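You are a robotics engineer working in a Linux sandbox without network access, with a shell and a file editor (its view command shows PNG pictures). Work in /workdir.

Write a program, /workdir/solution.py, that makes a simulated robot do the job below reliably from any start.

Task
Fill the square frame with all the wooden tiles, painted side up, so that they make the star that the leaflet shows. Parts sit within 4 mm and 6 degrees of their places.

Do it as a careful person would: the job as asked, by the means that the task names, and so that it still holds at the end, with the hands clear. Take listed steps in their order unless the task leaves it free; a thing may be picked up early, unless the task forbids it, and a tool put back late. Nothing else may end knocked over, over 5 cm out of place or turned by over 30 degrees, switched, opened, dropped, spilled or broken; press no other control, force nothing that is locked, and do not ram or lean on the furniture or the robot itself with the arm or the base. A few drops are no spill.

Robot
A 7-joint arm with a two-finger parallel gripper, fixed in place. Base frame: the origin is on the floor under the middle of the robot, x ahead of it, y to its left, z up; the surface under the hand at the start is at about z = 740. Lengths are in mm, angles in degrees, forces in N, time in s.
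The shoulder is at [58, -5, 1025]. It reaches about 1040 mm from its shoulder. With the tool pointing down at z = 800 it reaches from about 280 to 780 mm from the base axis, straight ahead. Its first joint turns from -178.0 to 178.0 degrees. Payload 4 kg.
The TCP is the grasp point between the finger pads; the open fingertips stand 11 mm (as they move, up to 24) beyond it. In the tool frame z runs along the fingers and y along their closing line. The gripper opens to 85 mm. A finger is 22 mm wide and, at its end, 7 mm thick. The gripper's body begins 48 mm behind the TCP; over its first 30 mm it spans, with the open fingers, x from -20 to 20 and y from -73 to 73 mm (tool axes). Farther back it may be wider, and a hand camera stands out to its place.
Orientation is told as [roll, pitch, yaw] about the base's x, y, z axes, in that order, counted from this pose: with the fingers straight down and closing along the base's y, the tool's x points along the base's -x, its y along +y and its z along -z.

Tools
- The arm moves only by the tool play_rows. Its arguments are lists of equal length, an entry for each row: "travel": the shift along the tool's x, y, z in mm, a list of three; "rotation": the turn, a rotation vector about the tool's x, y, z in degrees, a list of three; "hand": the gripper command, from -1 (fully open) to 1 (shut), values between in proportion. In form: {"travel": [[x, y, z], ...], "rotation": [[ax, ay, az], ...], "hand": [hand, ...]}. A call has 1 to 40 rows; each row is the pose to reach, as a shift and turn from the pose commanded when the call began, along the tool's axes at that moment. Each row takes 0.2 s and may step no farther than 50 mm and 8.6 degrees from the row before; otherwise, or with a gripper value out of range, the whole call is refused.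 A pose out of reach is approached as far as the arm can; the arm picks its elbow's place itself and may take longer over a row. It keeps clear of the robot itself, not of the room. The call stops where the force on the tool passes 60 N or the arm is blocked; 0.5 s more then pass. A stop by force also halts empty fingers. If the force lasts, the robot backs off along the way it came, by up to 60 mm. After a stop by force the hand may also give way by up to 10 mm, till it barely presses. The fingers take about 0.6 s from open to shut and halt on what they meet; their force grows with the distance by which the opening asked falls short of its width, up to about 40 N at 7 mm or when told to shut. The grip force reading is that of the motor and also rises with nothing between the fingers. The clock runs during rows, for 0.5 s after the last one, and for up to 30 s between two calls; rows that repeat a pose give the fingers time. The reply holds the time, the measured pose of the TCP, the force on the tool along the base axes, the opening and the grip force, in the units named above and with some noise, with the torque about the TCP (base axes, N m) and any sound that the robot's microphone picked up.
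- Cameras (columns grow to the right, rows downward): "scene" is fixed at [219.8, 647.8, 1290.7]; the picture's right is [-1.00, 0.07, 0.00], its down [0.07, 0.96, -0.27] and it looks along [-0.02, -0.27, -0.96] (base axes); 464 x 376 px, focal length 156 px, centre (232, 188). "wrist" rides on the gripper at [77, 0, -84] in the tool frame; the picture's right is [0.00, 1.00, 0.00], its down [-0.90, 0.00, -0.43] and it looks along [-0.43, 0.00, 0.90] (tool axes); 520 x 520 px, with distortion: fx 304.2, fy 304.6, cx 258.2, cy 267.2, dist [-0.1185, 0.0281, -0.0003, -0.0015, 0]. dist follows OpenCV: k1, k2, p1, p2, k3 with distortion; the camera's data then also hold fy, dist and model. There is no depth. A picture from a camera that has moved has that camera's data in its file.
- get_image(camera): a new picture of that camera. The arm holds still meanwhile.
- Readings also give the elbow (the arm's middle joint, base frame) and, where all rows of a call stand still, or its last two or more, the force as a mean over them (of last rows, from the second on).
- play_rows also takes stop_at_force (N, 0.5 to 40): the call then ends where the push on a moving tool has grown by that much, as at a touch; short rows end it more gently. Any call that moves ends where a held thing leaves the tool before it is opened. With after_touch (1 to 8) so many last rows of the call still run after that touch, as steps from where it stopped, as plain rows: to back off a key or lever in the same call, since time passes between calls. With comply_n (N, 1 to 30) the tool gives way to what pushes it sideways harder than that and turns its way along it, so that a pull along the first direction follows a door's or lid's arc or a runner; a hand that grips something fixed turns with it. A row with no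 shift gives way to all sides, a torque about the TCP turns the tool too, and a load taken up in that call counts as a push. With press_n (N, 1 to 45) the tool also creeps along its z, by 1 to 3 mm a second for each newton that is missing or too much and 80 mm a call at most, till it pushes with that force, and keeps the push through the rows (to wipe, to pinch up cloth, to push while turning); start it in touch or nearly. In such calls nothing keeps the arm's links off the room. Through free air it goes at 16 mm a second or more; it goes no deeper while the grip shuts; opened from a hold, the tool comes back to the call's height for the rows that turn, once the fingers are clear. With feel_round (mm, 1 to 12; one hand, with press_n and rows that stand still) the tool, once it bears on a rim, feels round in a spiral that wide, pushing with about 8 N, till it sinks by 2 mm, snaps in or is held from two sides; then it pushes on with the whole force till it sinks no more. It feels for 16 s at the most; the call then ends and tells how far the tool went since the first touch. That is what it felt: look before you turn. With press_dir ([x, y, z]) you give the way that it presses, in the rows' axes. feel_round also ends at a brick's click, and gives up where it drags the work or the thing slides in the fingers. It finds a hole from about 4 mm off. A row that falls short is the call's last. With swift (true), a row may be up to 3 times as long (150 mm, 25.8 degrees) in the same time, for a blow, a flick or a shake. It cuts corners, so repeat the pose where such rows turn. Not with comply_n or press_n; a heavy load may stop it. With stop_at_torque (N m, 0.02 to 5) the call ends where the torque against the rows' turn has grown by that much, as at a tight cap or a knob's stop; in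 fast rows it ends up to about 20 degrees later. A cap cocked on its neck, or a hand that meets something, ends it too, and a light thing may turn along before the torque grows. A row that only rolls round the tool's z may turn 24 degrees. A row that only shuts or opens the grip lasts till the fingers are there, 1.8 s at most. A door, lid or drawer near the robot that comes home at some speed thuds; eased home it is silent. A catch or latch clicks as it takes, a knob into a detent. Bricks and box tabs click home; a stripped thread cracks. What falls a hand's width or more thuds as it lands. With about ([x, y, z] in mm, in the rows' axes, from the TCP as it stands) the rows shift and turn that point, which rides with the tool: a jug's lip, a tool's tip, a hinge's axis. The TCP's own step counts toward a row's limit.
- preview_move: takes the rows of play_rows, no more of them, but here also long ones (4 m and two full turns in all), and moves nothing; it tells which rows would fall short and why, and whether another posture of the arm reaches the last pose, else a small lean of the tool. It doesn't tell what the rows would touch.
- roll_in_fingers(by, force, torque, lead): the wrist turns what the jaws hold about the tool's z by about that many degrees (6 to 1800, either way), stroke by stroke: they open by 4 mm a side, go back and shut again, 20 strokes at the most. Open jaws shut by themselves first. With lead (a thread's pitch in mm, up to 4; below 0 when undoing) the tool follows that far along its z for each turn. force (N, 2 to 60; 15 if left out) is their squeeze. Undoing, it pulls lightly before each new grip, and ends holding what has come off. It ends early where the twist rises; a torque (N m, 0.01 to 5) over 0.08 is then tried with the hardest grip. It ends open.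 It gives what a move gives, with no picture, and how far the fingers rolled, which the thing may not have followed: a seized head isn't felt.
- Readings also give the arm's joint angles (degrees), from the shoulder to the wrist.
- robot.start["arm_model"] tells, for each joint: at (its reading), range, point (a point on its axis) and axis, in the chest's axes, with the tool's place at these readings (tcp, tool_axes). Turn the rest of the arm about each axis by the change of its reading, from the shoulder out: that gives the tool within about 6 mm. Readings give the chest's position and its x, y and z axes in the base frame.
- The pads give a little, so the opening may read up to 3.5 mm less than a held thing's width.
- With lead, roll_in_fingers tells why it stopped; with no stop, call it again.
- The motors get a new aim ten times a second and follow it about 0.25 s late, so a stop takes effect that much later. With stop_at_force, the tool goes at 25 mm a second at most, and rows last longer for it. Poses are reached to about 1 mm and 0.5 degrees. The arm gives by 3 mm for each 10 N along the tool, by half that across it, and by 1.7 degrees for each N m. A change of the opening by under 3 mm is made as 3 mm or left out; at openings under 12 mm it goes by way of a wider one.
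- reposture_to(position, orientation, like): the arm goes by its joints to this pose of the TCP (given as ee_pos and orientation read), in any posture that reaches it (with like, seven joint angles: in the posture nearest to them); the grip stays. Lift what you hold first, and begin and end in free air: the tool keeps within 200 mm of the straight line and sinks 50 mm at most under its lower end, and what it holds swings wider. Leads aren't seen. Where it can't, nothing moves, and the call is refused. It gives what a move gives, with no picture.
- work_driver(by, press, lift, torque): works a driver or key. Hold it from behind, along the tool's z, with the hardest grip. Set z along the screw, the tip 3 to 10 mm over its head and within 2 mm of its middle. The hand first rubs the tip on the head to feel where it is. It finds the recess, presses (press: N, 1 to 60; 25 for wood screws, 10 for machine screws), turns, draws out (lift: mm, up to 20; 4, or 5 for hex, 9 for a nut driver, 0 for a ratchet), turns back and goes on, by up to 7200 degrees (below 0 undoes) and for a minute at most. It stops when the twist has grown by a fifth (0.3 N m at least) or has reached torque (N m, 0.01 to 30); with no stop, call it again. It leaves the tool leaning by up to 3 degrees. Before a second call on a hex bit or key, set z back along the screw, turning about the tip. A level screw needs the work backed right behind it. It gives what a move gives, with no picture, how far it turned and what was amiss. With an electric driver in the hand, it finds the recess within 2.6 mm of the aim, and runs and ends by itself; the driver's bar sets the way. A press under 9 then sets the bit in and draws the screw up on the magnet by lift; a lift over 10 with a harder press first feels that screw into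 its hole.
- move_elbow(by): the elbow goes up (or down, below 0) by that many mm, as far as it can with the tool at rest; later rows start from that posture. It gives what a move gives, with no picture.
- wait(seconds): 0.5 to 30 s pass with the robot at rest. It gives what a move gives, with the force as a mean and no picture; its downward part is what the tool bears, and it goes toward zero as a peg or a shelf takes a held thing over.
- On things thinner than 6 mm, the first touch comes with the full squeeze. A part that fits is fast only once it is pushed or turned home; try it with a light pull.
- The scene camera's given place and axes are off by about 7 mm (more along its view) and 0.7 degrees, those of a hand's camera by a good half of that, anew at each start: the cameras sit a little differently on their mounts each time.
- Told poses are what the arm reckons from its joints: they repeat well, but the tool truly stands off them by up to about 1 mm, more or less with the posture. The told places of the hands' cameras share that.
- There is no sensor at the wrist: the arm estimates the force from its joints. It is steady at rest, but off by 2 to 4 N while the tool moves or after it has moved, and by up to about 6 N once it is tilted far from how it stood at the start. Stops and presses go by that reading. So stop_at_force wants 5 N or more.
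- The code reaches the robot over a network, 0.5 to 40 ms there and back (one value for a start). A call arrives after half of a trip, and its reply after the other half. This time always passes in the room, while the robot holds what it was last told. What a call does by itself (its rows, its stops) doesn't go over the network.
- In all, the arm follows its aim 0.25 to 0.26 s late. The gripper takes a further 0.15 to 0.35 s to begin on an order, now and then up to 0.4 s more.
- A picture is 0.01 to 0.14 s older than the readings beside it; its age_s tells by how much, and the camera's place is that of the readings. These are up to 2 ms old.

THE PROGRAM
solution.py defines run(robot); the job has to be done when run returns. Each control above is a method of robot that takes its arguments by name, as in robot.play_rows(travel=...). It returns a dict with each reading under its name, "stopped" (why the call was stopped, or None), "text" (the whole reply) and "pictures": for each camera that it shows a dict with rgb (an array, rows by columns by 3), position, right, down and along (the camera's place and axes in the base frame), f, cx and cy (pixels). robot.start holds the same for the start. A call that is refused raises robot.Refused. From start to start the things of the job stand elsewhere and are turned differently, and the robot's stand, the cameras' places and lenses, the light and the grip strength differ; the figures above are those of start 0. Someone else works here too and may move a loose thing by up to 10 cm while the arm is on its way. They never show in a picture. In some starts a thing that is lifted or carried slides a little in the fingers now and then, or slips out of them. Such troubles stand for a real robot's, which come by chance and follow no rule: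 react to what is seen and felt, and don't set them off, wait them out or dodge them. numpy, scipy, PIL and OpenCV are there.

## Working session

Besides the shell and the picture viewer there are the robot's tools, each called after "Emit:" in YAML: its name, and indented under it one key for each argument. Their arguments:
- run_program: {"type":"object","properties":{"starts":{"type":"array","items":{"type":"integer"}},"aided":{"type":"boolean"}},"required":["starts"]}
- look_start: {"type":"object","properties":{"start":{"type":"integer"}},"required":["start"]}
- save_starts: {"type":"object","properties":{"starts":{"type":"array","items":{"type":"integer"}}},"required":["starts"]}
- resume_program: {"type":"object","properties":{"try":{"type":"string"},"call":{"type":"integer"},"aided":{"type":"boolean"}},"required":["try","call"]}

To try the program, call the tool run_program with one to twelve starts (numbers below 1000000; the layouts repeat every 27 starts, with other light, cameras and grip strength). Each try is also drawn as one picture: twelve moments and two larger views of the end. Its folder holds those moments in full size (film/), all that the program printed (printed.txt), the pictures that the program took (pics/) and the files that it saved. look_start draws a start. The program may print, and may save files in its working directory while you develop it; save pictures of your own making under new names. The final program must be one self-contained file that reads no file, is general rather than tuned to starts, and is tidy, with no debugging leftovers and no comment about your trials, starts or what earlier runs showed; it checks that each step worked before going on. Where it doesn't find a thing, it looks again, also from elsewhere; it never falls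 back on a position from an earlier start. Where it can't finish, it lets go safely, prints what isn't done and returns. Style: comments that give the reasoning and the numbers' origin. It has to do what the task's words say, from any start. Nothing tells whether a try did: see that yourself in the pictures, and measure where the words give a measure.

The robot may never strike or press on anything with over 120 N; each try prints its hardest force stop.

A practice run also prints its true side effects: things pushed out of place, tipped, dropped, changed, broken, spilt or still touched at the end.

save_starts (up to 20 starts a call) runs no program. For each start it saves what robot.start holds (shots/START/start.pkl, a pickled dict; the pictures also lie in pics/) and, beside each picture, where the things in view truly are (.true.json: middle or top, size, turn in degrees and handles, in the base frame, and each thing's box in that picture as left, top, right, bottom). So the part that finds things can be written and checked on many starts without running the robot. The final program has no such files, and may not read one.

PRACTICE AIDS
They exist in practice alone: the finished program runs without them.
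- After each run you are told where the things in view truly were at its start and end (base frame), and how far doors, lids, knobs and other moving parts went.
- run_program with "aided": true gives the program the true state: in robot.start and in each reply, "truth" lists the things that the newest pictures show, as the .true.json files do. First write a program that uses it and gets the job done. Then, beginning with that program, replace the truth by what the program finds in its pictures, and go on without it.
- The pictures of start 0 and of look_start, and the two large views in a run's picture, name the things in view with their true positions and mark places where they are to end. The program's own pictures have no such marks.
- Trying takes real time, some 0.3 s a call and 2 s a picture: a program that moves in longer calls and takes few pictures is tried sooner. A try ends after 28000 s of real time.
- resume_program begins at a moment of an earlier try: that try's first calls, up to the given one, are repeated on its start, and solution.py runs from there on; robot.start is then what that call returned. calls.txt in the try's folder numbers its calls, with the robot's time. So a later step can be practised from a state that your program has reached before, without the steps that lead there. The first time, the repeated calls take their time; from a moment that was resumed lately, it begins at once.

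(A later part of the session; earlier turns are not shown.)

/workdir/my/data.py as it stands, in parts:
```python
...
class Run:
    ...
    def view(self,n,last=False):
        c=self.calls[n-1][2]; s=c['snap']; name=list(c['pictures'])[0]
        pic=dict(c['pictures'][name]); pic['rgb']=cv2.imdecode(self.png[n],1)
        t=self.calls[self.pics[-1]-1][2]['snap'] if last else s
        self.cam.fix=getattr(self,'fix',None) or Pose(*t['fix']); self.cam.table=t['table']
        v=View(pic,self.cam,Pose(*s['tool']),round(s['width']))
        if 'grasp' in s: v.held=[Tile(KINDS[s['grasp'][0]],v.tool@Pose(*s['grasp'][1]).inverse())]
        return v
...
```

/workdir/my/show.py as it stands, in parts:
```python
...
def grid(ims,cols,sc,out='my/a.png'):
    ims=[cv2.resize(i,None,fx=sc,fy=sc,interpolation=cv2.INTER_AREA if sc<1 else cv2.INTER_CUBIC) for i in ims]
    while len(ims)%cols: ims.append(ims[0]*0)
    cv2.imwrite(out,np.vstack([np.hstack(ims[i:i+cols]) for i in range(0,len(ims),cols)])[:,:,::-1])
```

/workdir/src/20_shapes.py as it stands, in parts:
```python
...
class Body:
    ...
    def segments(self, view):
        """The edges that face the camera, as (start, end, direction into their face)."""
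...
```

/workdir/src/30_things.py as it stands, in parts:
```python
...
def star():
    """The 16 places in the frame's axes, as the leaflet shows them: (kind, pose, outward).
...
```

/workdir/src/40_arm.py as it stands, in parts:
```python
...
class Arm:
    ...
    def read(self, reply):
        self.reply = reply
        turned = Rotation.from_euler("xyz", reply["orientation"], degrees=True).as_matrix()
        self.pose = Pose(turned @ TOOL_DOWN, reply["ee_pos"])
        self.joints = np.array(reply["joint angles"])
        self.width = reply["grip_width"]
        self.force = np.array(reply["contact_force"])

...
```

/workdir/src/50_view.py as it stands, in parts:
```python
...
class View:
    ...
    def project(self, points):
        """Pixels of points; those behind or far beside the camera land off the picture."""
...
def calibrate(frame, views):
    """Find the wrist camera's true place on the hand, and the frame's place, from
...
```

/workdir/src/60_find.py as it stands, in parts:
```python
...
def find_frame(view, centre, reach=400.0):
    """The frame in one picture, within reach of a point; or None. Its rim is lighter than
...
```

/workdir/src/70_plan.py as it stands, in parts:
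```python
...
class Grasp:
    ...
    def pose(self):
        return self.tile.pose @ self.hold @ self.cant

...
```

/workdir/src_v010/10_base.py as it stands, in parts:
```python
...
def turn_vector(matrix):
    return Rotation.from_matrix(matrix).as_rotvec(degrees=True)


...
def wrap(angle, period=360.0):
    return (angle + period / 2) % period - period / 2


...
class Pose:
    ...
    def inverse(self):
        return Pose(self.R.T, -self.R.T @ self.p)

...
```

```bash
cd /workdir && python3 - <<'EOF'
exec(open('/workdir/my/data.py').read())
for name,a,b in (('022_start206',335,366),('022_start207',308,380),('022_start203',360,404)):
    r=Run(name); print(name)
    last=None
    for n in [n for n in r.pics if a<=n<=b]:
        room=r.room(n); out=[]
        for t in room.framed:
            L=room.frame.pose.inverse()@t.pose
            k,p,o=min([s for s in star() if s[0] is t.kind],key=lambda s:np.linalg.norm(s[1].p-L.p))
            d=L.p-p.p; y=wrap(L.yaw-p.yaw,t.kind.period)
            if np.linalg.norm(d)>2.6 or abs(y)>2 or t.tilt>0.5: out.append('%s %s yaw %.1f tilt %.1f'%(t.kind.name[:3],d,y,t.tilt))
        print(n,len(room.framed),out)
EOF
grep "^\[35[0-9] \|^\[360 " runs/022_start206/log.txt | cut -c1-150;  grep "^\[32[5-9] \|^\[33" runs/022_start207/log.txt | cut -c1-150
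```

```text
022_start206
339 15 []
341 15 []
348 15 []
354 16 []
356 16 []
358 16 []
360 16 []
363 16 ['gre [-1.56  2.34 -0.  ] yaw 0.5 tilt 0.0', 'yel [ 1.36 -1.21  0.66] yaw 0.1 tilt 2.5']
022_start207
312 15 ['yel [1.15 2.55 0.  ] yaw 1.2 tilt 0.0']
314 15 []
321 15 []
327 16 []
329 16 []
331 16 []
333 16 []
335 16 ['gre [0.14 1.13 5.24] yaw -0.3 tilt 15.6']
337 16 ['gre [0.14 1.13 5.24] yaw -0.3 tilt 15.6']
339 16 ['gre [0.14 1.13 5.24] yaw -0.3 tilt 15.6']
341 16 ['yel [0.5  1.73 0.18] yaw 0.1 tilt 2.3']
347 15 ['yel [0.5  1.73 0.18] yaw 0.1 tilt 2.3']
355 15 ['yel [0.5  1.73 0.18] yaw 0.1 tilt 2.3']
357 15 ['yel [0.5  1.73 0.18] yaw 0.1 tilt 2.3']
359 15 ['yel [0.5  1.73 0.18] yaw 0.1 tilt 2.3']
361 15 ['yel [0.5  1.73 0.18] yaw 0.1 tilt 2.3']
367 14 ['yel [0.5  1.73 0.18] yaw 0.1 tilt 2.3']
375 14 ['yel [0.5  1.73 0.18] yaw 0.1 tilt 2.3']
377 14 ['yel [0.5  1.73 0.18] yaw 0.1 tilt 2.3']
379 14 ['yel [0.5  1.73 0.18] yaw 0.1 tilt 2.3']
022_start203
361 15 ['gre [-1.61  0.71  0.5 ] yaw 0.1 tilt 2.2']
363 15 ['gre [-1.61  0.71  0.5 ] yaw 0.1 tilt 2.2']
370 14 []
376 15 []
378 15 []
380 15 []
382 15 []
384 15 []
391 15 []
397 16 []
399 16 []
401 16 []
403 16 []
[350 670] lay red diamond least 0.4 lift 2.0 err [-0.25 -0.36 -0.36  0.14 -0.    0.05] [ 0.25 -0.06 -0.16  0.14 -0.    0.05] True high 1.8 [0.7 1.6 0.
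[354 675] frame share 0.87 0.97 [-0.   -0.06 -0.08 -0.    0.   -0.01]
[354 675]   follow red d 0.59 1.00 [ 0.54 -0.47  0.   -0.    0.    0.05]
[354 675]   follow green 0.88 1.00 [ 0.2  -0.33  0.    0.    0.   -0.19]
[354 675]   follow white 0.77 0.83 [ 0.04  0.04 -0.   -0.   -0.   -0.31]
[354 675]   follow white 0.80 0.56 [-0.12  0.12 -0.    0.   -0.   -0.37]
[354 675]   follow yello 0.91 0.99 [ 0.38 -0.02  0.   -0.   -0.   -0.39]
[354 675]   follow yello 0.93 0.99 [-0.68  0.04 -0.   -0.   -0.    0.84]
[354 675]   follow red d 0.71 0.99 [ 0.65 -0.2   0.    0.    0.    0.55]
[354 675]   follow red d 0.88 1.00 [ 0.21 -0.41  0.    0.   -0.    0.69]
[360 688] frame share 0.81 0.90 [ 0.07 -0.07 -0.22 -0.   -0.   -0.06]
[360 688] fetch: cost 0.7, of it release -0.0, fall 0 32.526911934581186 [ 0. -0. -1.] [-0. -0.  1.]
[360 688] take red diamond [393.2 448.2 760.9] tilt 0 cost 0.7 [ 0. -0. -1.] 49.526911934581186
[33 83]   follow green 0.95 0.85 [-0.5  -0.23  0.   -0.    0.   -0.11]
[327 628] frame share 0.85 0.96 [-0.02  0.24  0.17  0.    0.    0.03]
[327 628]   follow red d 0.80 0.99 [ 0.8   0.28  0.   -0.    0.   -0.19]
[327 628]   follow green 0.88 1.00 [-0.02 -0.18  0.    0.    0.    0.  ]
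[327 628]   follow white 0.77 0.83 [-0.18 -0.2   0.   -0.   -0.   -0.26]
[327 628]   follow white 0.91 0.83 [-0.4  -0.3   0.    0.   -0.    0.15]
[327 628]   follow yello 0.88 1.00 [ 0.68 -0.04  0.   -0.   -0.   -0.13]
[327 628]   follow yello 0.88 1.00 [-0.21  0.32  0.   -0.    0.    0.96]
[327 628]   follow red d 0.81 1.00 [-0.12 -0.09  0.    0.    0.   -0.76]
[327 628]   follow red d 0.71 1.00 [ 1.26 -0.06  0.   -0.   -0.   -0.03]
[333 640] frame share 0.83 0.88 [-0.22  0.1  -0.27  0.    0.    0.02]
[333 640] tile? green square [328. 554. 762.] 3 share 0.79 area 1284 [326.  548.8 760.7] 16
[333 640] tile? white triangle [381. 327. 762.] 3 share 0.00 area -367 [351.1 351.9 749.8] 2
[339 654] frame share 0.83 0.92 [-0.52  0.23 -0.06 -0.    0.    0.06]
[339 654] fetch: cost 0.6, of it release -0.0, fall 0 32.526911934581186 [-0. -0. -1.] [ 0. -0.  1.]
[339 654] take red diamond [314.1 429.3 760.9] tilt 0 cost 0.6 [-0. -0. -1.] 49.526911934581186
```

```bash
cd /workdir && cat > /tmp/k1.py <<'EOF'
exec(open('/workdir/my/data.py').read())
r=Run('022_start219'); print(r.pics[:8])
V=[r.view(n) for n in r.pics[2:6]]
f=find_frame(V[0],np.array([470,440,747.5])); print(f.pose.p,f.pose.yaw)
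ims=[]
def show(V,f):
    for v in V:
        im=v.rgb.copy()
        for a,b,_ in f.segments(v):
            cv2.polylines(im,[np.int32(v.project(np.linspace(a,b,30))*16)],False,(0,0,255),1,cv2.LINE_AA,4)
        ims.append(im)
show(V,f)
print(calibrate(f,V),V[0].known.fix.p,turn_vector(V[0].known.fix.R),f.pose.p,f.pose.yaw)
show(V,f)
print(calibrate(f,V),V[0].known.fix.p,turn_vector(V[0].known.fix.R),f.pose.p,f.pose.yaw)
grid(ims,4,0.75,'my/a.png')
EOF
python3 /tmp/k1.py; grep -h camera runs/0{19,22}*/log.txt | cut -c1-50
```

```text
[1, 3, 5, 7, 9, 11, 13, 15]
frame? 0.93 0.99 [472. 440. 736.]
[471.7  440.22 747.5 ] 44.1263920315345
0.4659248956884562 [ 2.29 -3.1  12.42] [0.06 0.08 0.25] [478.32 440.06 747.5 ] 43.82349593263101
0.46870653685674546 [ 2.64 -3.28 12.52] [ 0.01 -0.02  0.53] [478.46 440.   747.5 ] 43.55594158073322
[11 26] camera [ 3.16  0.04 -0.54] frame [424.4 53
[11 25] camera [-0.91  1.32  1.09] frame [300.7 49
[11 25] camera [ 1.08 -1.97  0.65] frame [323.7 44
[11 27] camera [-1.9   1.16  5.83] frame [352.3 53
[11 26] camera [0.6  2.64 1.3 ] frame [324.3 503.3
[11 26] camera [2.8  1.08 4.65] frame [422.7 465.3
[11 28] camera [-2.14 -0.82 -1.52] frame [457.6 42
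[13 36] camera [-1.28  1.34 -1.73] frame [351.8 39
[11 27] camera [ 1.91 -2.22 -7.15] frame [352.8 46
[11 27] camera [-4.11  0.91  6.72] frame [329.2 46
[11 27] camera [-2.84  2.5  -3.16] frame [436.7 46
[11 28] camera [-0.26  1.91  0.92] frame [357.3 53
[11 28] camera [-0.38 -1.85 -4.53] frame [318.6 50
[11 27] camera [-0.14 -2.95 -5.03] frame [458.  42
[11 27] camera [ 2.27  2.04 -3.54] frame [455.7 43
[11 28] camera [ 5.35  2.56 -6.08] frame [433.9 37
[11 26] camera [2.15 0.34 3.48] frame [291.1 430.8
```

View /workdir/my/a.png

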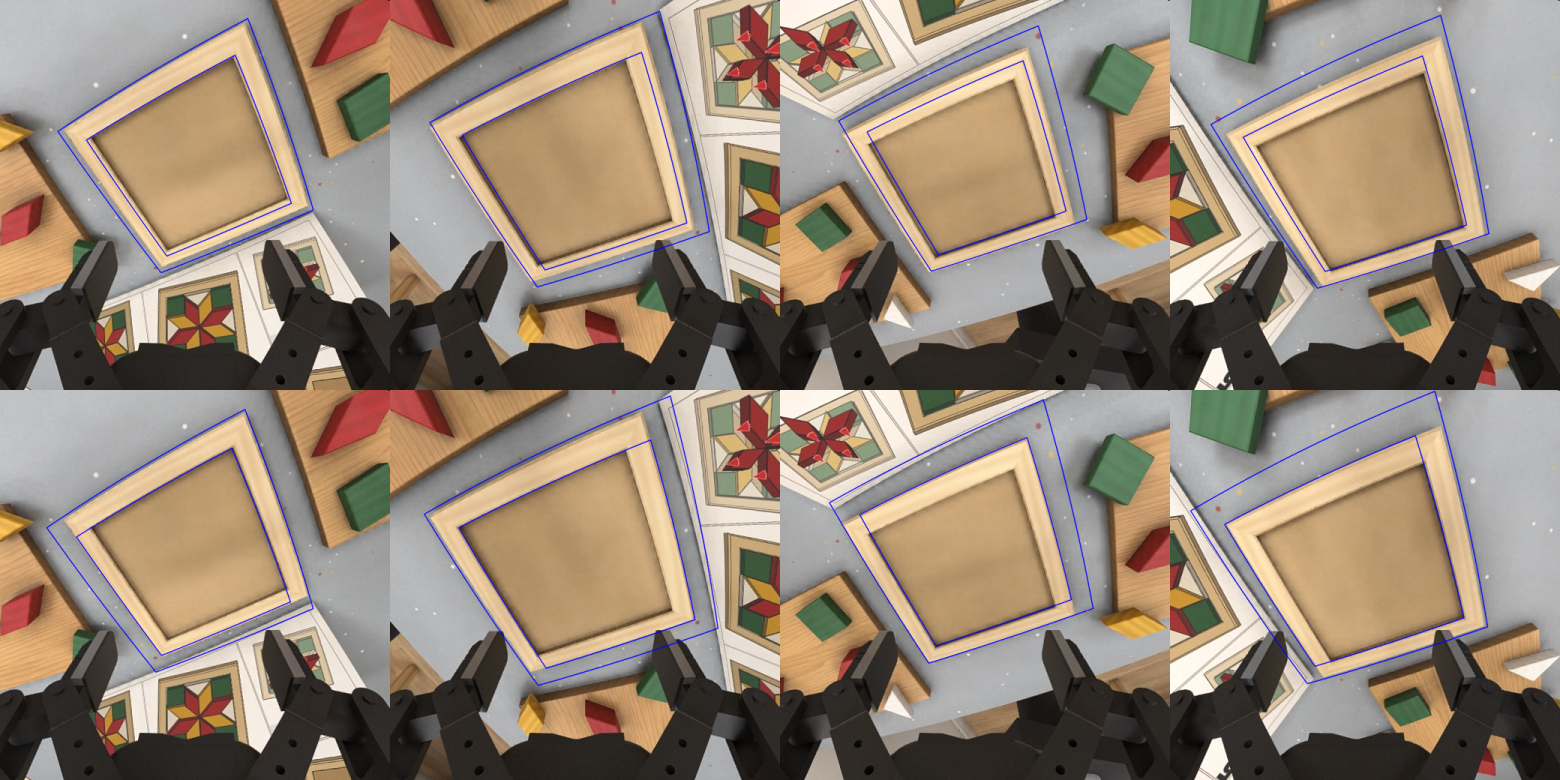

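```bash
cd /workdir && cat src/10_base.py src/20_shapes.py src/25_hand.py src/30_things.py src/40_arm.py
```

```text
import functools
import itertools

import cv2
import numpy as np
from scipy.spatial.transform import Rotation

UP = np.array([0.0, 0.0, 1.0])
TOOL_DOWN = np.diag([-1.0, 1.0, -1.0])   # tool axes at orientation [0, 0, 0]


class Trouble(Exception):
    """A step did not work; the caller looks again and tries anew."""


def note(*words):
    """Progress line for whoever watches the job."""
    print(*words)


# ---------------------------------------------------------------- geometry

def unit(v):
    return v / np.linalg.norm(v, axis=-1, keepdims=True)


def turn(vector):
    """Rotation matrix of a rotation vector in degrees."""
    return cv2.Rodrigues(np.radians(np.asarray(vector, float)))[0]


def turn_vector(matrix):
    return Rotation.from_matrix(matrix).as_rotvec(degrees=True)


def spin(angle):
    return turn(UP * angle)


def heading(v):
    return np.degrees(np.arctan2(v[1], v[0]))


def along(angle):
    return np.array([np.cos(np.radians(angle)), np.sin(np.radians(angle)), 0.0])


def wrap(angle, period=360.0):
    return (angle + period / 2) % period - period / 2


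def angle_between(a, b):
    return np.degrees(np.arccos(np.clip(np.dot(a, b), -1.0, 1.0)))


def shortest_turn(a, b):
    """The least rotation that takes unit vector a to unit vector b."""
    axis = np.cross(a, b)
    if np.linalg.norm(axis) < 1e-9:
        axis = np.cross(a, [0.6, 0.0, 0.8])
    return turn(unit(axis) * angle_between(a, b))


class Pose:
    """A rigid placement: axes R (columns) and origin p."""

    def __init__(self, R=None, p=(0.0, 0.0, 0.0)):
        self.R = np.eye(3) if R is None else R
        self.p = np.array(p, float)

    def __matmul__(self, other):
        return Pose(self.R @ other.R, self.R @ other.p + self.p)

    def __call__(self, points):
        return np.asarray(points, float) @ self.R.T + self.p

    def inverse(self):
        return Pose(self.R.T, -self.R.T @ self.p)

    def local(self, points):
        return (np.asarray(points, float) - self.p) @ self.R

    def shifted(self, shift):
        return Pose(self.R, self.p + shift)

    def raised(self, height):
        return self.shifted(UP * height)

    def at_height(self, z):
        return self.raised(z - self.p[2])

    def nudged(self, step):
        """Shifted by step[:3] and turned about its origin by step[3:] (outer axes)."""
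        return Pose(turn(step[3:]) @ self.R, self.p + step[:3])

    def step_to(self, other):
        return np.r_[other.p - self.p, turn_vector(other.R @ self.R.T)]

    @property
    def yaw(self):
        return heading(self.R[:, 0])


def stack(poses):
    """Poses as arrays of axes and of origins."""
    return np.array([pose.R for pose in poses]).reshape(-1, 3, 3), np.array([pose.p for pose in poses]).reshape(-1, 3)


# ------------------------------------------------------------------ shapes

class Prism:
    """A convex outline (counter-clockwise) drawn out along z, about its middle.
    A bevel round the bottom counts for its looks only, not for the room it takes."""

    def __init__(self, outline, height, bevel=0.0):
        self.outline = np.array(outline, float)
        self.height, self.bevel = height, bevel
        n = len(self.outline)
        self.corners = np.vstack([np.c_[self.outline, np.full(n, z)] for z in (height / 2, -height / 2)])
        sides = np.roll(self.outline, -1, 0) - self.outline
        # Faces: top, bottom, then the sides; each runs counter-clockwise seen from outside.
        self.normals = np.vstack([UP, -UP, unit(np.c_[sides[:, 1], -sides[:, 0], np.zeros(n)])])
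        self.faces = [list(range(n)), list(range(2 * n - 1, n - 1, -1))]
        self.faces += [[i, n + i, n + (i + 1) % n, (i + 1) % n] for i in range(n)]
        self.offsets = np.array([self.corners[f[0]] @ m for f, m in zip(self.faces, self.normals)])
        owner = {(a, b): k for k, f in enumerate(self.faces) for a, b in zip(f, f[1:] + f[:1])}
        self.edges = [(a, b, k, owner[b, a]) for (a, b), k in owner.items()]
        # The corners as the bevel leaves them: top, underside, and the bevel's upper edge.
        this, last = self.normals[2:], np.roll(self.normals[2:], 1, axis=0)
        outward = (this + last) / (1.0 + (this * last).sum(axis=1, keepdims=True))
        self.blunt = np.vstack([self.corners[:n], self.corners[n:] - bevel * outward, self.corners[n:] + bevel * UP])
        self.radius = np.linalg.norm(self.corners, axis=1).max()
        self.ways = np.unique(np.vstack([UP, [along(heading(side).round(3) % 180.0) for side in sides]]), axis=0)
        self.wires = np.vstack([np.linspace(self.corners[a], self.corners[b], 12) for a, b, _, _ in self.edges if a < b])

    def distance(self, points):
        """Distance of local points outside the nearest face plane (below 0 inside)."""
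        return (points @ self.normals.T - self.offsets).max(axis=-1)

    def outline_distance(self, points):
        """The same, seen along z."""
        return (points @ self.normals[2:].T - self.offsets[2:]).max(axis=-1)

    def blocks(self, eye, points, grow=0.0):
        """Which sight lines from eye to the local points pass through the prism."""
        slope = (points - eye) @ self.normals.T
        cut = (self.offsets + grow - self.normals @ eye) / np.where(np.abs(slope) < 1e-9, 1e-9, slope)
        enter = np.where(slope < 0, cut, 0.0).max(axis=1)
        leave = np.where(slope >= 0, cut, 1.0).min(axis=1)
        return enter < np.minimum(leave, 1.0)


def box(x, y, z):
    return Prism(np.array([(1, -1), (1, 1), (-1, 1), (-1, -1)]) * [x / 2, y / 2], z)


def hull(points):
    """The convex outline of points in the plane, counter-clockwise, true to 4 mm."""
    outline = cv2.convexHull(np.float32(points[:, :2]), clockwise=False)
    return cv2.approxPolyDP(outline, 4.0, True)[:, 0]


class Body:
    """A prism somewhere in the room."""

    def __init__(self, shape, pose):
        self.shape, self.pose = shape, pose

    @property
    def corners(self):
        return self.pose(self.shape.corners)

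    def distance(self, points):
        return self.shape.distance(self.pose.local(points))

    def blocks(self, eye, points, grow=0.0):
        return self.shape.blocks(self.pose.local(eye), self.pose.local(points), grow)

    def gaps(self, shape, R, p):
        """How far another prism stands off this body at each of many poses, or a
        little less: the widest gap along any axis that can separate two convex solids."""
        R, p = self.pose.R.T @ R, self.pose.local(p)
        back = R.transpose(0, 2, 1)
        crossed = np.cross((shape.ways @ back)[:, :, None], self.shape.ways).reshape(len(p), -1, 3)
        size = np.linalg.norm(crossed, axis=2, keepdims=True)
        axes = np.concatenate([np.where(size > 1e-3, crossed / np.maximum(size, 1e-3), UP), shape.normals @ back,
                               np.tile(self.shape.normals, (len(p), 1, 1))], axis=1)
        own, other = axes @ self.shape.corners.T, axes @ (R @ shape.corners.T + p[..., None])
        return np.maximum(own.min(axis=2) - other.max(axis=2), other.min(axis=2) - own.max(axis=2)).max(axis=1)

    def segments(self, view):
        """The edges that face the camera, as (start, end, direction into their face)."""
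        shape, corners = self.shape, self.corners
        eye = self.pose.local(view.camera.p)
        facing = (shape.normals @ eye - shape.offsets) / np.linalg.norm(eye)
        # A face that shows as a sliver of a few pixels has edges that can't be told apart.
        breadth = facing * shape.height * view.focal[0] / np.linalg.norm(eye)
        sliver = (breadth > 0.5) & (breadth < 3.0)
        found = []
        for a, b, face, other in shape.edges:
            if facing[face] > max(facing[other], 0.0) and not sliver[face] and not sliver[other]:
                inward = np.cross(self.pose.R @ shape.normals[face], unit(corners[b] - corners[a]))
                bevel = shape.bevel * (1 in (face, other))
                cut = bevel * self.pose.R @ shape.normals[face if facing[face] + facing[other] > 0 else other]
                found.append((corners[a] - cut, corners[b] - cut, inward))
        return found


def block(x, y, z):
    """A box from its spans along the three axes."""
    low, high = np.sort([x, y, z], axis=1).T
    return Body(box(*(high - low)), Pose(p=(low + high) / 2))


# -------------------------------------------------------------------- hand

PARTS_IN_VIEW = 10   # the first so many of hand_parts can show in a wrist picture
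# Each part's margin: the farther from the fingertips, the less well it is known.
HAND_MARGINS = [0.0] * 2 + [0.5, 1.0, 2.0] * 2 + [3.0, 3.0, 5.0, 5.0, 5.0, 8.0]


def finger_tip(width):
    """How far the fingertips stand beyond the TCP: 11 mm open, 24 mm shut. They
    swing on 57 mm links that stand upright at an opening of 11 mm."""
    return 24.0 - 57.2 + np.sqrt(57.2 ** 2 - (width / 2 - 5.5) ** 2)


@functools.lru_cache(maxsize=None)
def hand_parts(width):
    """Boxes round the hand in the tool's axes, from the robot's description and its
    pictures: pads, finger links, body, camera, the wrist's modules and the wrist."""
    half, tip = width / 2, finger_tip(width)
    parts = [block((-11, 11), (s * half, s * (half + 7.5)), (tip - 38, tip)) for s in (1, -1)]
    for s in (1, -1):
        parts.append(block((-9, 9), (s * (half + 3), s * (half + 13.5)), (tip - 45, tip - 8)))
        parts.append(block((-15, 15), (s * (half + 1), s * (half + 31)), (tip - 65, tip - 38)))
        parts.append(block((-20, 20), (s * 10, s * min(half + 44, 73)), (-50, tip - 48)))
    parts.append(block((-20, 20), (-73, 73), (-85, -48)))
    parts.append(block((-32, 32), (-42, 42), (-100, -55)))
    parts.append(block((-54, 46), (-40, 40), (-145, -92)))
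    parts.append(block((68, 100), (-17, 17), (-116, -83)))
    parts.append(block((38, 76), (-48, 48), (-160, -125)))
    parts.append(block((-46, 46), (-46, 46), (-350, -140)))
    return parts


# --------------------------------------------------------- things of the job
# Sizes are those of the kit. Where the things stand is found in the pictures.

TABLE = 740.0
SIDE = 46.0                               # every tile is built on this edge
LEG = SIDE / np.sqrt(2.0)                 # width of a diamond, height of a triangle
LONG, SHORT = SIDE * along(22.5)[:2]      # half diagonals of a diamond
BEVEL = 2.4                               # round a tile's underside; it leads the tile into its slot
FLOOR, RIM = 7.5, 8.0                     # frame: floor over the table, rim over the floor
INNER, OUTER = 80.5, 102.0                # frame: half widths
BOARD = box(280.0, 220.0, 16.0)           # the two boards that the tiles start on
LEAFLET = Prism([(-120.0, 0.0), (120.0, 0.0), (0.0, 266.0)], 420.0)   # a folded stand


class Kind:
    """A sort of tile. Its origin is its centre of mass and its z the painted side.
    grips: (middle, closing direction, width, demerit); demerit 0 is fit for laying."""

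    def __init__(self, name, outline, height, period, grips):
        self.name, self.shape, self.height, self.period = name, Prism(outline, height, BEVEL), height, period
        self.grips = [(np.array([x, y, 0.0]), along(angle), width, demerit) for x, y, angle, width, demerit in grips]
        self.grips.append((np.zeros(3), UP, height, 1.0))


DIAMOND = [(LONG, 0), (0, SHORT), (-LONG, 0), (0, -SHORT)]
DIAMOND_GRIPS = [(0, 0, 67.5, LEG, 0), (0, 0, -67.5, LEG, 0)]
SQUARE = Kind("green square", box(SIDE, SIDE, 1).outline, 16.0, 90, [(0, 0, 0, SIDE, 0), (0, 0, 90, SIDE, 0)])
# A triangle is best held between its long side and its apex. Along a short side,
# or from tip to tip, it holds by friction only, which does for fetching it.
TRIANGLE = Kind("white triangle", [(2 * LEG / 3, 0), (-LEG / 3, LEG), (-LEG / 3, -LEG)], 16.0, 360,
                [(LEG / 6, 0, 0, LEG, 0), (LEG / 6 - 2, LEG / 2 - 2, -45, SIDE, 2.0),
                 (LEG / 6 - 2, 2 - LEG / 2, 45, SIDE, 2.0), (2 - LEG / 3, 0, 90, 2 * LEG, 3.0)])
YELLOW = Kind("yellow diamond", DIAMOND, 21.0, 180, DIAMOND_GRIPS)
RED = Kind("red diamond", DIAMOND, 27.0, 180, DIAMOND_GRIPS)
KINDS = (SQUARE, TRIANGLE, YELLOW, RED)   # in the order of the leaflet's steps


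class Tile(Body):
    def __init__(self, kind, pose):
        super().__init__(kind.shape, pose)
        self.kind = kind
        self.examined = False   # from close by and from several sides, since it last moved
        self.mishaps = 0        # failed tries to take or lay it
        self.crowds = False     # it lies in its place, but leaves a neighbour too little room

    @property
    def tilt(self):
        return angle_between(self.pose.R[:, 2], UP)

    @property
    def flat(self):
        """Level, and painted side up."""
        return self.tilt < 2.0


class Frame:
    """The square frame; its origin is the middle of its floor."""

    PARTS = [block((-OUTER, OUTER), (-OUTER, OUTER), (-FLOOR, 0))] + [
        block(*[(s * INNER, s * OUTER), (-OUTER, OUTER)][::order], (0, RIM)) for s in (1, -1) for order in (1, -1)]

    def __init__(self, pose):
        self.pose = pose

    @property
    def bodies(self):
        return [Body(part.shape, self.pose @ part.pose) for part in self.PARTS]

    def segments(self, view):
        """The rim's upper edges; the lower ones lie in shadow. Being chamfered, they show
        a little below its top, unless the outer chamfer is itself out of sight."""
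        found, eye = [], self.pose.local(view.camera.p)
        for k in range(4):
            u, v = along(90.0 * k), along(90.0 * k + 90.0)
            outer = (OUTER, RIM - 2.0) if eye @ (u + UP) > OUTER + RIM else (OUTER - 2.5, RIM + 0.5)
            for (half, z), inward in ((outer, -u), ((INNER, RIM - 0.9), u)):
                found.append((*self.pose([(u + s * v) * half + z * UP for s in (-1, 1)]), self.pose.R @ inward))
        return found


def star():
    """The 16 places in the frame's axes, as the leaflet shows them: (kind, pose, outward).
    Squares fill the corners and triangles the middles of the walls; seen from above,
    each triangle has a red diamond to its counter-clockwise side and a yellow one to the other.
    The frame is 4 mm wider than the star; outward shares that out among the joints."""
    wall = SIDE + LEG
    for kind, angle, radius, yaw, outward in (
            (SQUARE, 45.0, SIDE + LEG, 0.0, 2.0), (TRIANGLE, 0.0, wall - LEG / 3, 180.0, 1.5),
            (YELLOW, -22.5, LONG, -22.5, 1.2), (RED, 22.5, LONG, 22.5, 1.0)):
        for quarter in (0.0, 90.0, 180.0, 270.0):
            way = along(angle + quarter)
            yield kind, Pose(spin(yaw + quarter), way * radius + UP * kind.height / 2), way * outward


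class Room:
    """All that is known to stand on the table."""

    def __init__(self, frame):
        self.frame, self.table, self.leaflet, self.boards, self.tiles = frame, None, None, [], []
        self.bounds = None   # the hand keeps within these

    @property
    def bases(self):
        return self.boards + self.frame.bodies

    @property
    def bodies(self):
        return self.bases + self.tiles + ([self.leaflet] if self.leaflet else [])

    @property
    def framed(self):
        """The tiles that lie in the frame."""
        return [tile for tile in self.tiles if np.abs(self.frame.pose.local(tile.pose.p)[:2]).max() < INNER]

    def tiles_within(self, point, reach):
        return [tile for tile in self.tiles if np.linalg.norm((tile.pose.p - point)[:2]) < reach]

    def near(self, point, reach):
        return [body for body in self.bodies if body.distance(point) < reach]

    def levels(self, point, reach):
        """The heights of the table and of the boards and frame within reach of a point."""
        return np.array([TABLE] + [body.corners[0, 2] for body in self.bases
                                   if body.distance(np.r_[point[:2], body.pose.p[2]]) < reach])

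    def clearance(self, R, p, width, held=None, ignore=None, enough=12.0):
        """At many tool poses, the room that the hand and a held tile have to spare."""
        least = np.full(len(p), enough)
        bodies = [(body, body.corners[:, 2].max(), 8.0 * (body is self.leaflet)) for body in self.bodies if body is not ignore]
        for part, margin in zip(hand_parts(round(width)) + [held] * bool(held), HAND_MARGINS + [0.0]):
            part_R, part_p = R @ part.pose.R, p + R @ part.pose.p
            corners = part.shape.corners @ part_R.transpose(0, 2, 1) + part_p[:, None]
            low = corners[..., 2].min(axis=1)
            least = np.minimum(least, low - TABLE - margin)
            if self.bounds:
                least = np.minimum(least, -self.bounds.distance(corners).max(axis=1) - margin)
            for body, top, extra in bodies:
                rough = np.maximum(body.distance(part_p) - part.shape.radius, low - top)
                close = np.flatnonzero((rough - margin - extra < least) & (least > -3.0))
                if len(close):
                    gaps = body.gaps(part.shape, part_R[close], part_p[close])
                    least[close] = np.minimum(least[close], gaps - margin - extra)
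        return least


# --------------------------------------------------------------------- arm

class Arm:
    """Absolute moves on top of play_rows, which only knows relative rows."""

    REACH = 718.0        # shoulder to wrist: 735 stretched, less a margin for a bent elbow
    HAND = 309.5         # wrist centre to TCP, from the arm model
    ROLL_LIMIT = 168.0   # the last joint ends at 175

    def __init__(self, robot):
        self.robot = robot
        model = robot.start["arm_model"]
        chest = Pose(np.array(robot.start["chest axes"]).T, robot.start["chest position"])
        self.rest = np.array(model["at"])
        self.points = chest(model["point"])
        self.axes = unit(np.array(model["axis"]) @ chest.R.T)
        self.limits = np.array(model["range"])
        self.shoulder = np.r_[self.points[0, :2], self.points[1, 2]]
        self.read(robot.start)
        self.rest_pose = self.aim = self.pose
        self.opening = 85.0

    def read(self, reply):
        self.reply = reply
        turned = Rotation.from_euler("xyz", reply["orientation"], degrees=True).as_matrix()
        self.pose = Pose(turned @ TOOL_DOWN, reply["ee_pos"])
        self.joints = np.array(reply["joint angles"])
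        self.width = reply["grip_width"]
        self.force = np.array(reply["contact_force"])

    def call(self, control, **arguments):
        try:
            self.read(control(**arguments))
        except self.robot.Refused as refusal:
            raise Trouble("a move was refused: %s" % refusal) from refusal

    def azimuth(self, p):
        return heading((p - self.shoulder).T)

    def spare_reach(self, R, p):
        """How much farther from the shoulder the wrist centre could be, at one tool pose or many."""
        return self.REACH - np.linalg.norm(p - self.HAND * R[..., 2] - self.shoulder, axis=-1)

    def awkward(self, R, p):
        """0 where the last joint is well inside its range, rising to 1 at its ends,
        which it meets when the camera points toward the robot."""
        side = heading(-R[..., 0].T) - self.azimuth(p)
        return np.clip(1.0 - np.abs(wrap(side - 15.0)) / 70.0, 0.0, 1.0)

    def forward(self, joints):
        """Tool pose and Jacobian (mm and degrees, per degree) at these joint angles."""
        chain, points, axes = Pose(), [], []
        for point, axis, angle in zip(self.points, self.axes, joints - self.rest):
            points.append(chain(point))
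            axes.append(chain.R @ axis)
            R = turn(axis * angle)
            chain = chain @ Pose(R, point - R @ point)
        pose = chain @ self.rest_pose
        axes = np.array(axes)
        return pose, np.hstack([np.radians(np.cross(axes, pose.p - points)), axes]).T

    def excess(self, joints):
        """By how many degrees a joint is too near its end."""
        return np.maximum(self.limits[:, 0] - joints, joints - self.limits[:, 1]).max() + 175.0 - self.ROLL_LIMIT

    def follow(self, joints, poses):
        """Joint angles after following the poses with least motion, as the robot
        does, and their worst excess on the way."""
        weight, excess = np.array([0.2, 0.2, 0.2, 1.0, 1.0, 1.0]), -np.inf
        for goal in poses:
            for _ in range(2):
                pose, J = self.forward(joints)
                J = J * weight[:, None]
                error = pose.step_to(goal) * weight
                joints = joints + J.T @ np.linalg.solve(J @ J.T + 1e-3 * np.eye(6), error)
            excess = max(excess, self.excess(joints))
        return joints, excess

    @staticmethod
    def line(start, goal, laps=0, step=40.0, sweep=8.0):
        """Poses on the straight way to goal. The tool's z swings over directly,
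        while the roll about it takes the short way plus so many full turns."""
        swing = shortest_turn(start.R[:, 2], goal.R[:, 2])
        roll = heading(((swing @ start.R).T @ goal.R)[:, 0]) + 360.0 * laps
        swing = turn_vector(swing)
        count = max(np.linalg.norm(goal.p - start.p) / step,
                    np.hypot(np.linalg.norm(swing), roll) / sweep, 1.0)
        parts = np.linspace(0.0, 1.0, int(np.ceil(count)) + 1)[1:]
        return [Pose(turn(swing * a) @ start.R @ spin(roll * a), start.p + (goal.p - start.p) * a)
                for a in parts]

    def legs(self, start, joints, stops):
        """The straight legs (from, to, laps) through the stops, each rolling the way
        that keeps the last joint in range, and the joints at the end. None if there is none."""
        legs = []
        for goal in stops:
            end, excess = self.follow(joints, self.line(start, goal, 0, 80.0, 20.0))
            laps = int(np.sign(end[6])) if abs(end[6]) > self.ROLL_LIMIT else 0
            if laps:
                end, excess = self.follow(joints, self.line(start, goal, laps, 80.0, 20.0))
            if excess > max(self.excess(joints), 0.0) + 0.5 or self.spare_reach(goal.R, goal.p) < -3.0:
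                return None, joints
            legs.append((start, goal, laps))
            start, joints = goal, end
        return legs, joints

    def play(self, poses, **options):
        """Run through the poses; False if the arm was stopped or fell short."""
        while poses:
            # A call has 40 rows at most; 20 rows of 8 degrees also stay below half a turn.
            far = any(np.trace(self.aim.R.T @ q.R) < -0.9 for q in poses[:40])
            count = 20 if far else 40
            part, poses = poses[:count], poses[count:]
            rows = [self.aim.inverse() @ q for q in part]
            self.call(self.robot.play_rows, travel=[row.p.tolist() for row in rows],
                      rotation=[turn_vector(row.R).tolist() for row in rows],
                      hand=[1.0 - self.opening / 42.5] * len(rows), **options)
            if self.reply["stopped"] or "out of reach" in self.reply["text"]:
                self.aim = self.pose     # the robot then counts from where it got to
                if "left the tool" in (self.reply["stopped"] or ""):
                    self.call(self.robot.wait, seconds=0.5)   # for the fingers to shut, which shows them empty
                    raise Trouble("the tile has slipped out")
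                return False
            self.aim = Pose(Rotation.from_matrix(part[-1].R).as_matrix(), part[-1].p)
        return True

    def travel(self, legs):
        """Move along legs in free air, or raise Trouble. A repeated row keeps each corner sharp."""
        poses = [pose for start, goal, laps in legs for pose in self.line(start, goal, laps) + [goal]]
        if not self.play(poses):
            raise Trouble("the arm did not get there: %s" % (self.reply["stopped"] or "out of reach"))
        # The joints stick by some 0.5 mm at random; only a lasting error is a drift of the aim.
        self.aim = self.aim.nudged(0.3 * self.aim.step_to(self.pose))

    def creep(self, *stops, step=5.0, force=8.0):
        """Move slowly through the stops; False if the hand meets something on the way."""
        poses = [pose for start, goal in zip((self.aim,) + stops, stops) for pose in self.line(start, goal, 0, step, step)]
        return self.play(poses + poses[-1:], stop_at_force=force)

    def unwind(self):
        """Up, and by the joints back to the first posture; no straight move untwists the wrist.
        The tool may sink 50 mm on the way, so it starts and ends that far over the leaflet."""
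        high = TABLE + LEAFLET.outline[:, 1].max() + 55.0
        self.play(self.line(self.aim, self.aim.at_height(max(self.aim.p[2], high))))
        self.call(self.robot.reposture_to, position=self.rest_pose.at_height(high).p.tolist(),
                  orientation=self.robot.start["orientation"], like=self.robot.start["joint angles"])
        self.aim = self.pose

    def set_opening(self, opening):
        if opening != self.opening:
            self.opening = opening
            self.play([self.aim])

    def view_pose(self, target, height, side, back=0.0):
        """Tool over the target, with the camera turned by side from pointing at the robot
        and drawn back by back; it leans in from the robot's side where it would not reach upright."""
        azimuth = self.azimuth(target)
        for lean in range(0, 50, 2):
            R = turn(along(azimuth - 90.0) * lean) @ spin(azimuth + side) @ TOOL_DOWN
            pose = Pose(R, target + R @ [back, 0.0, -height])
            if self.spare_reach(pose.R, pose.p) > 15.0:
                break
        return pose
```

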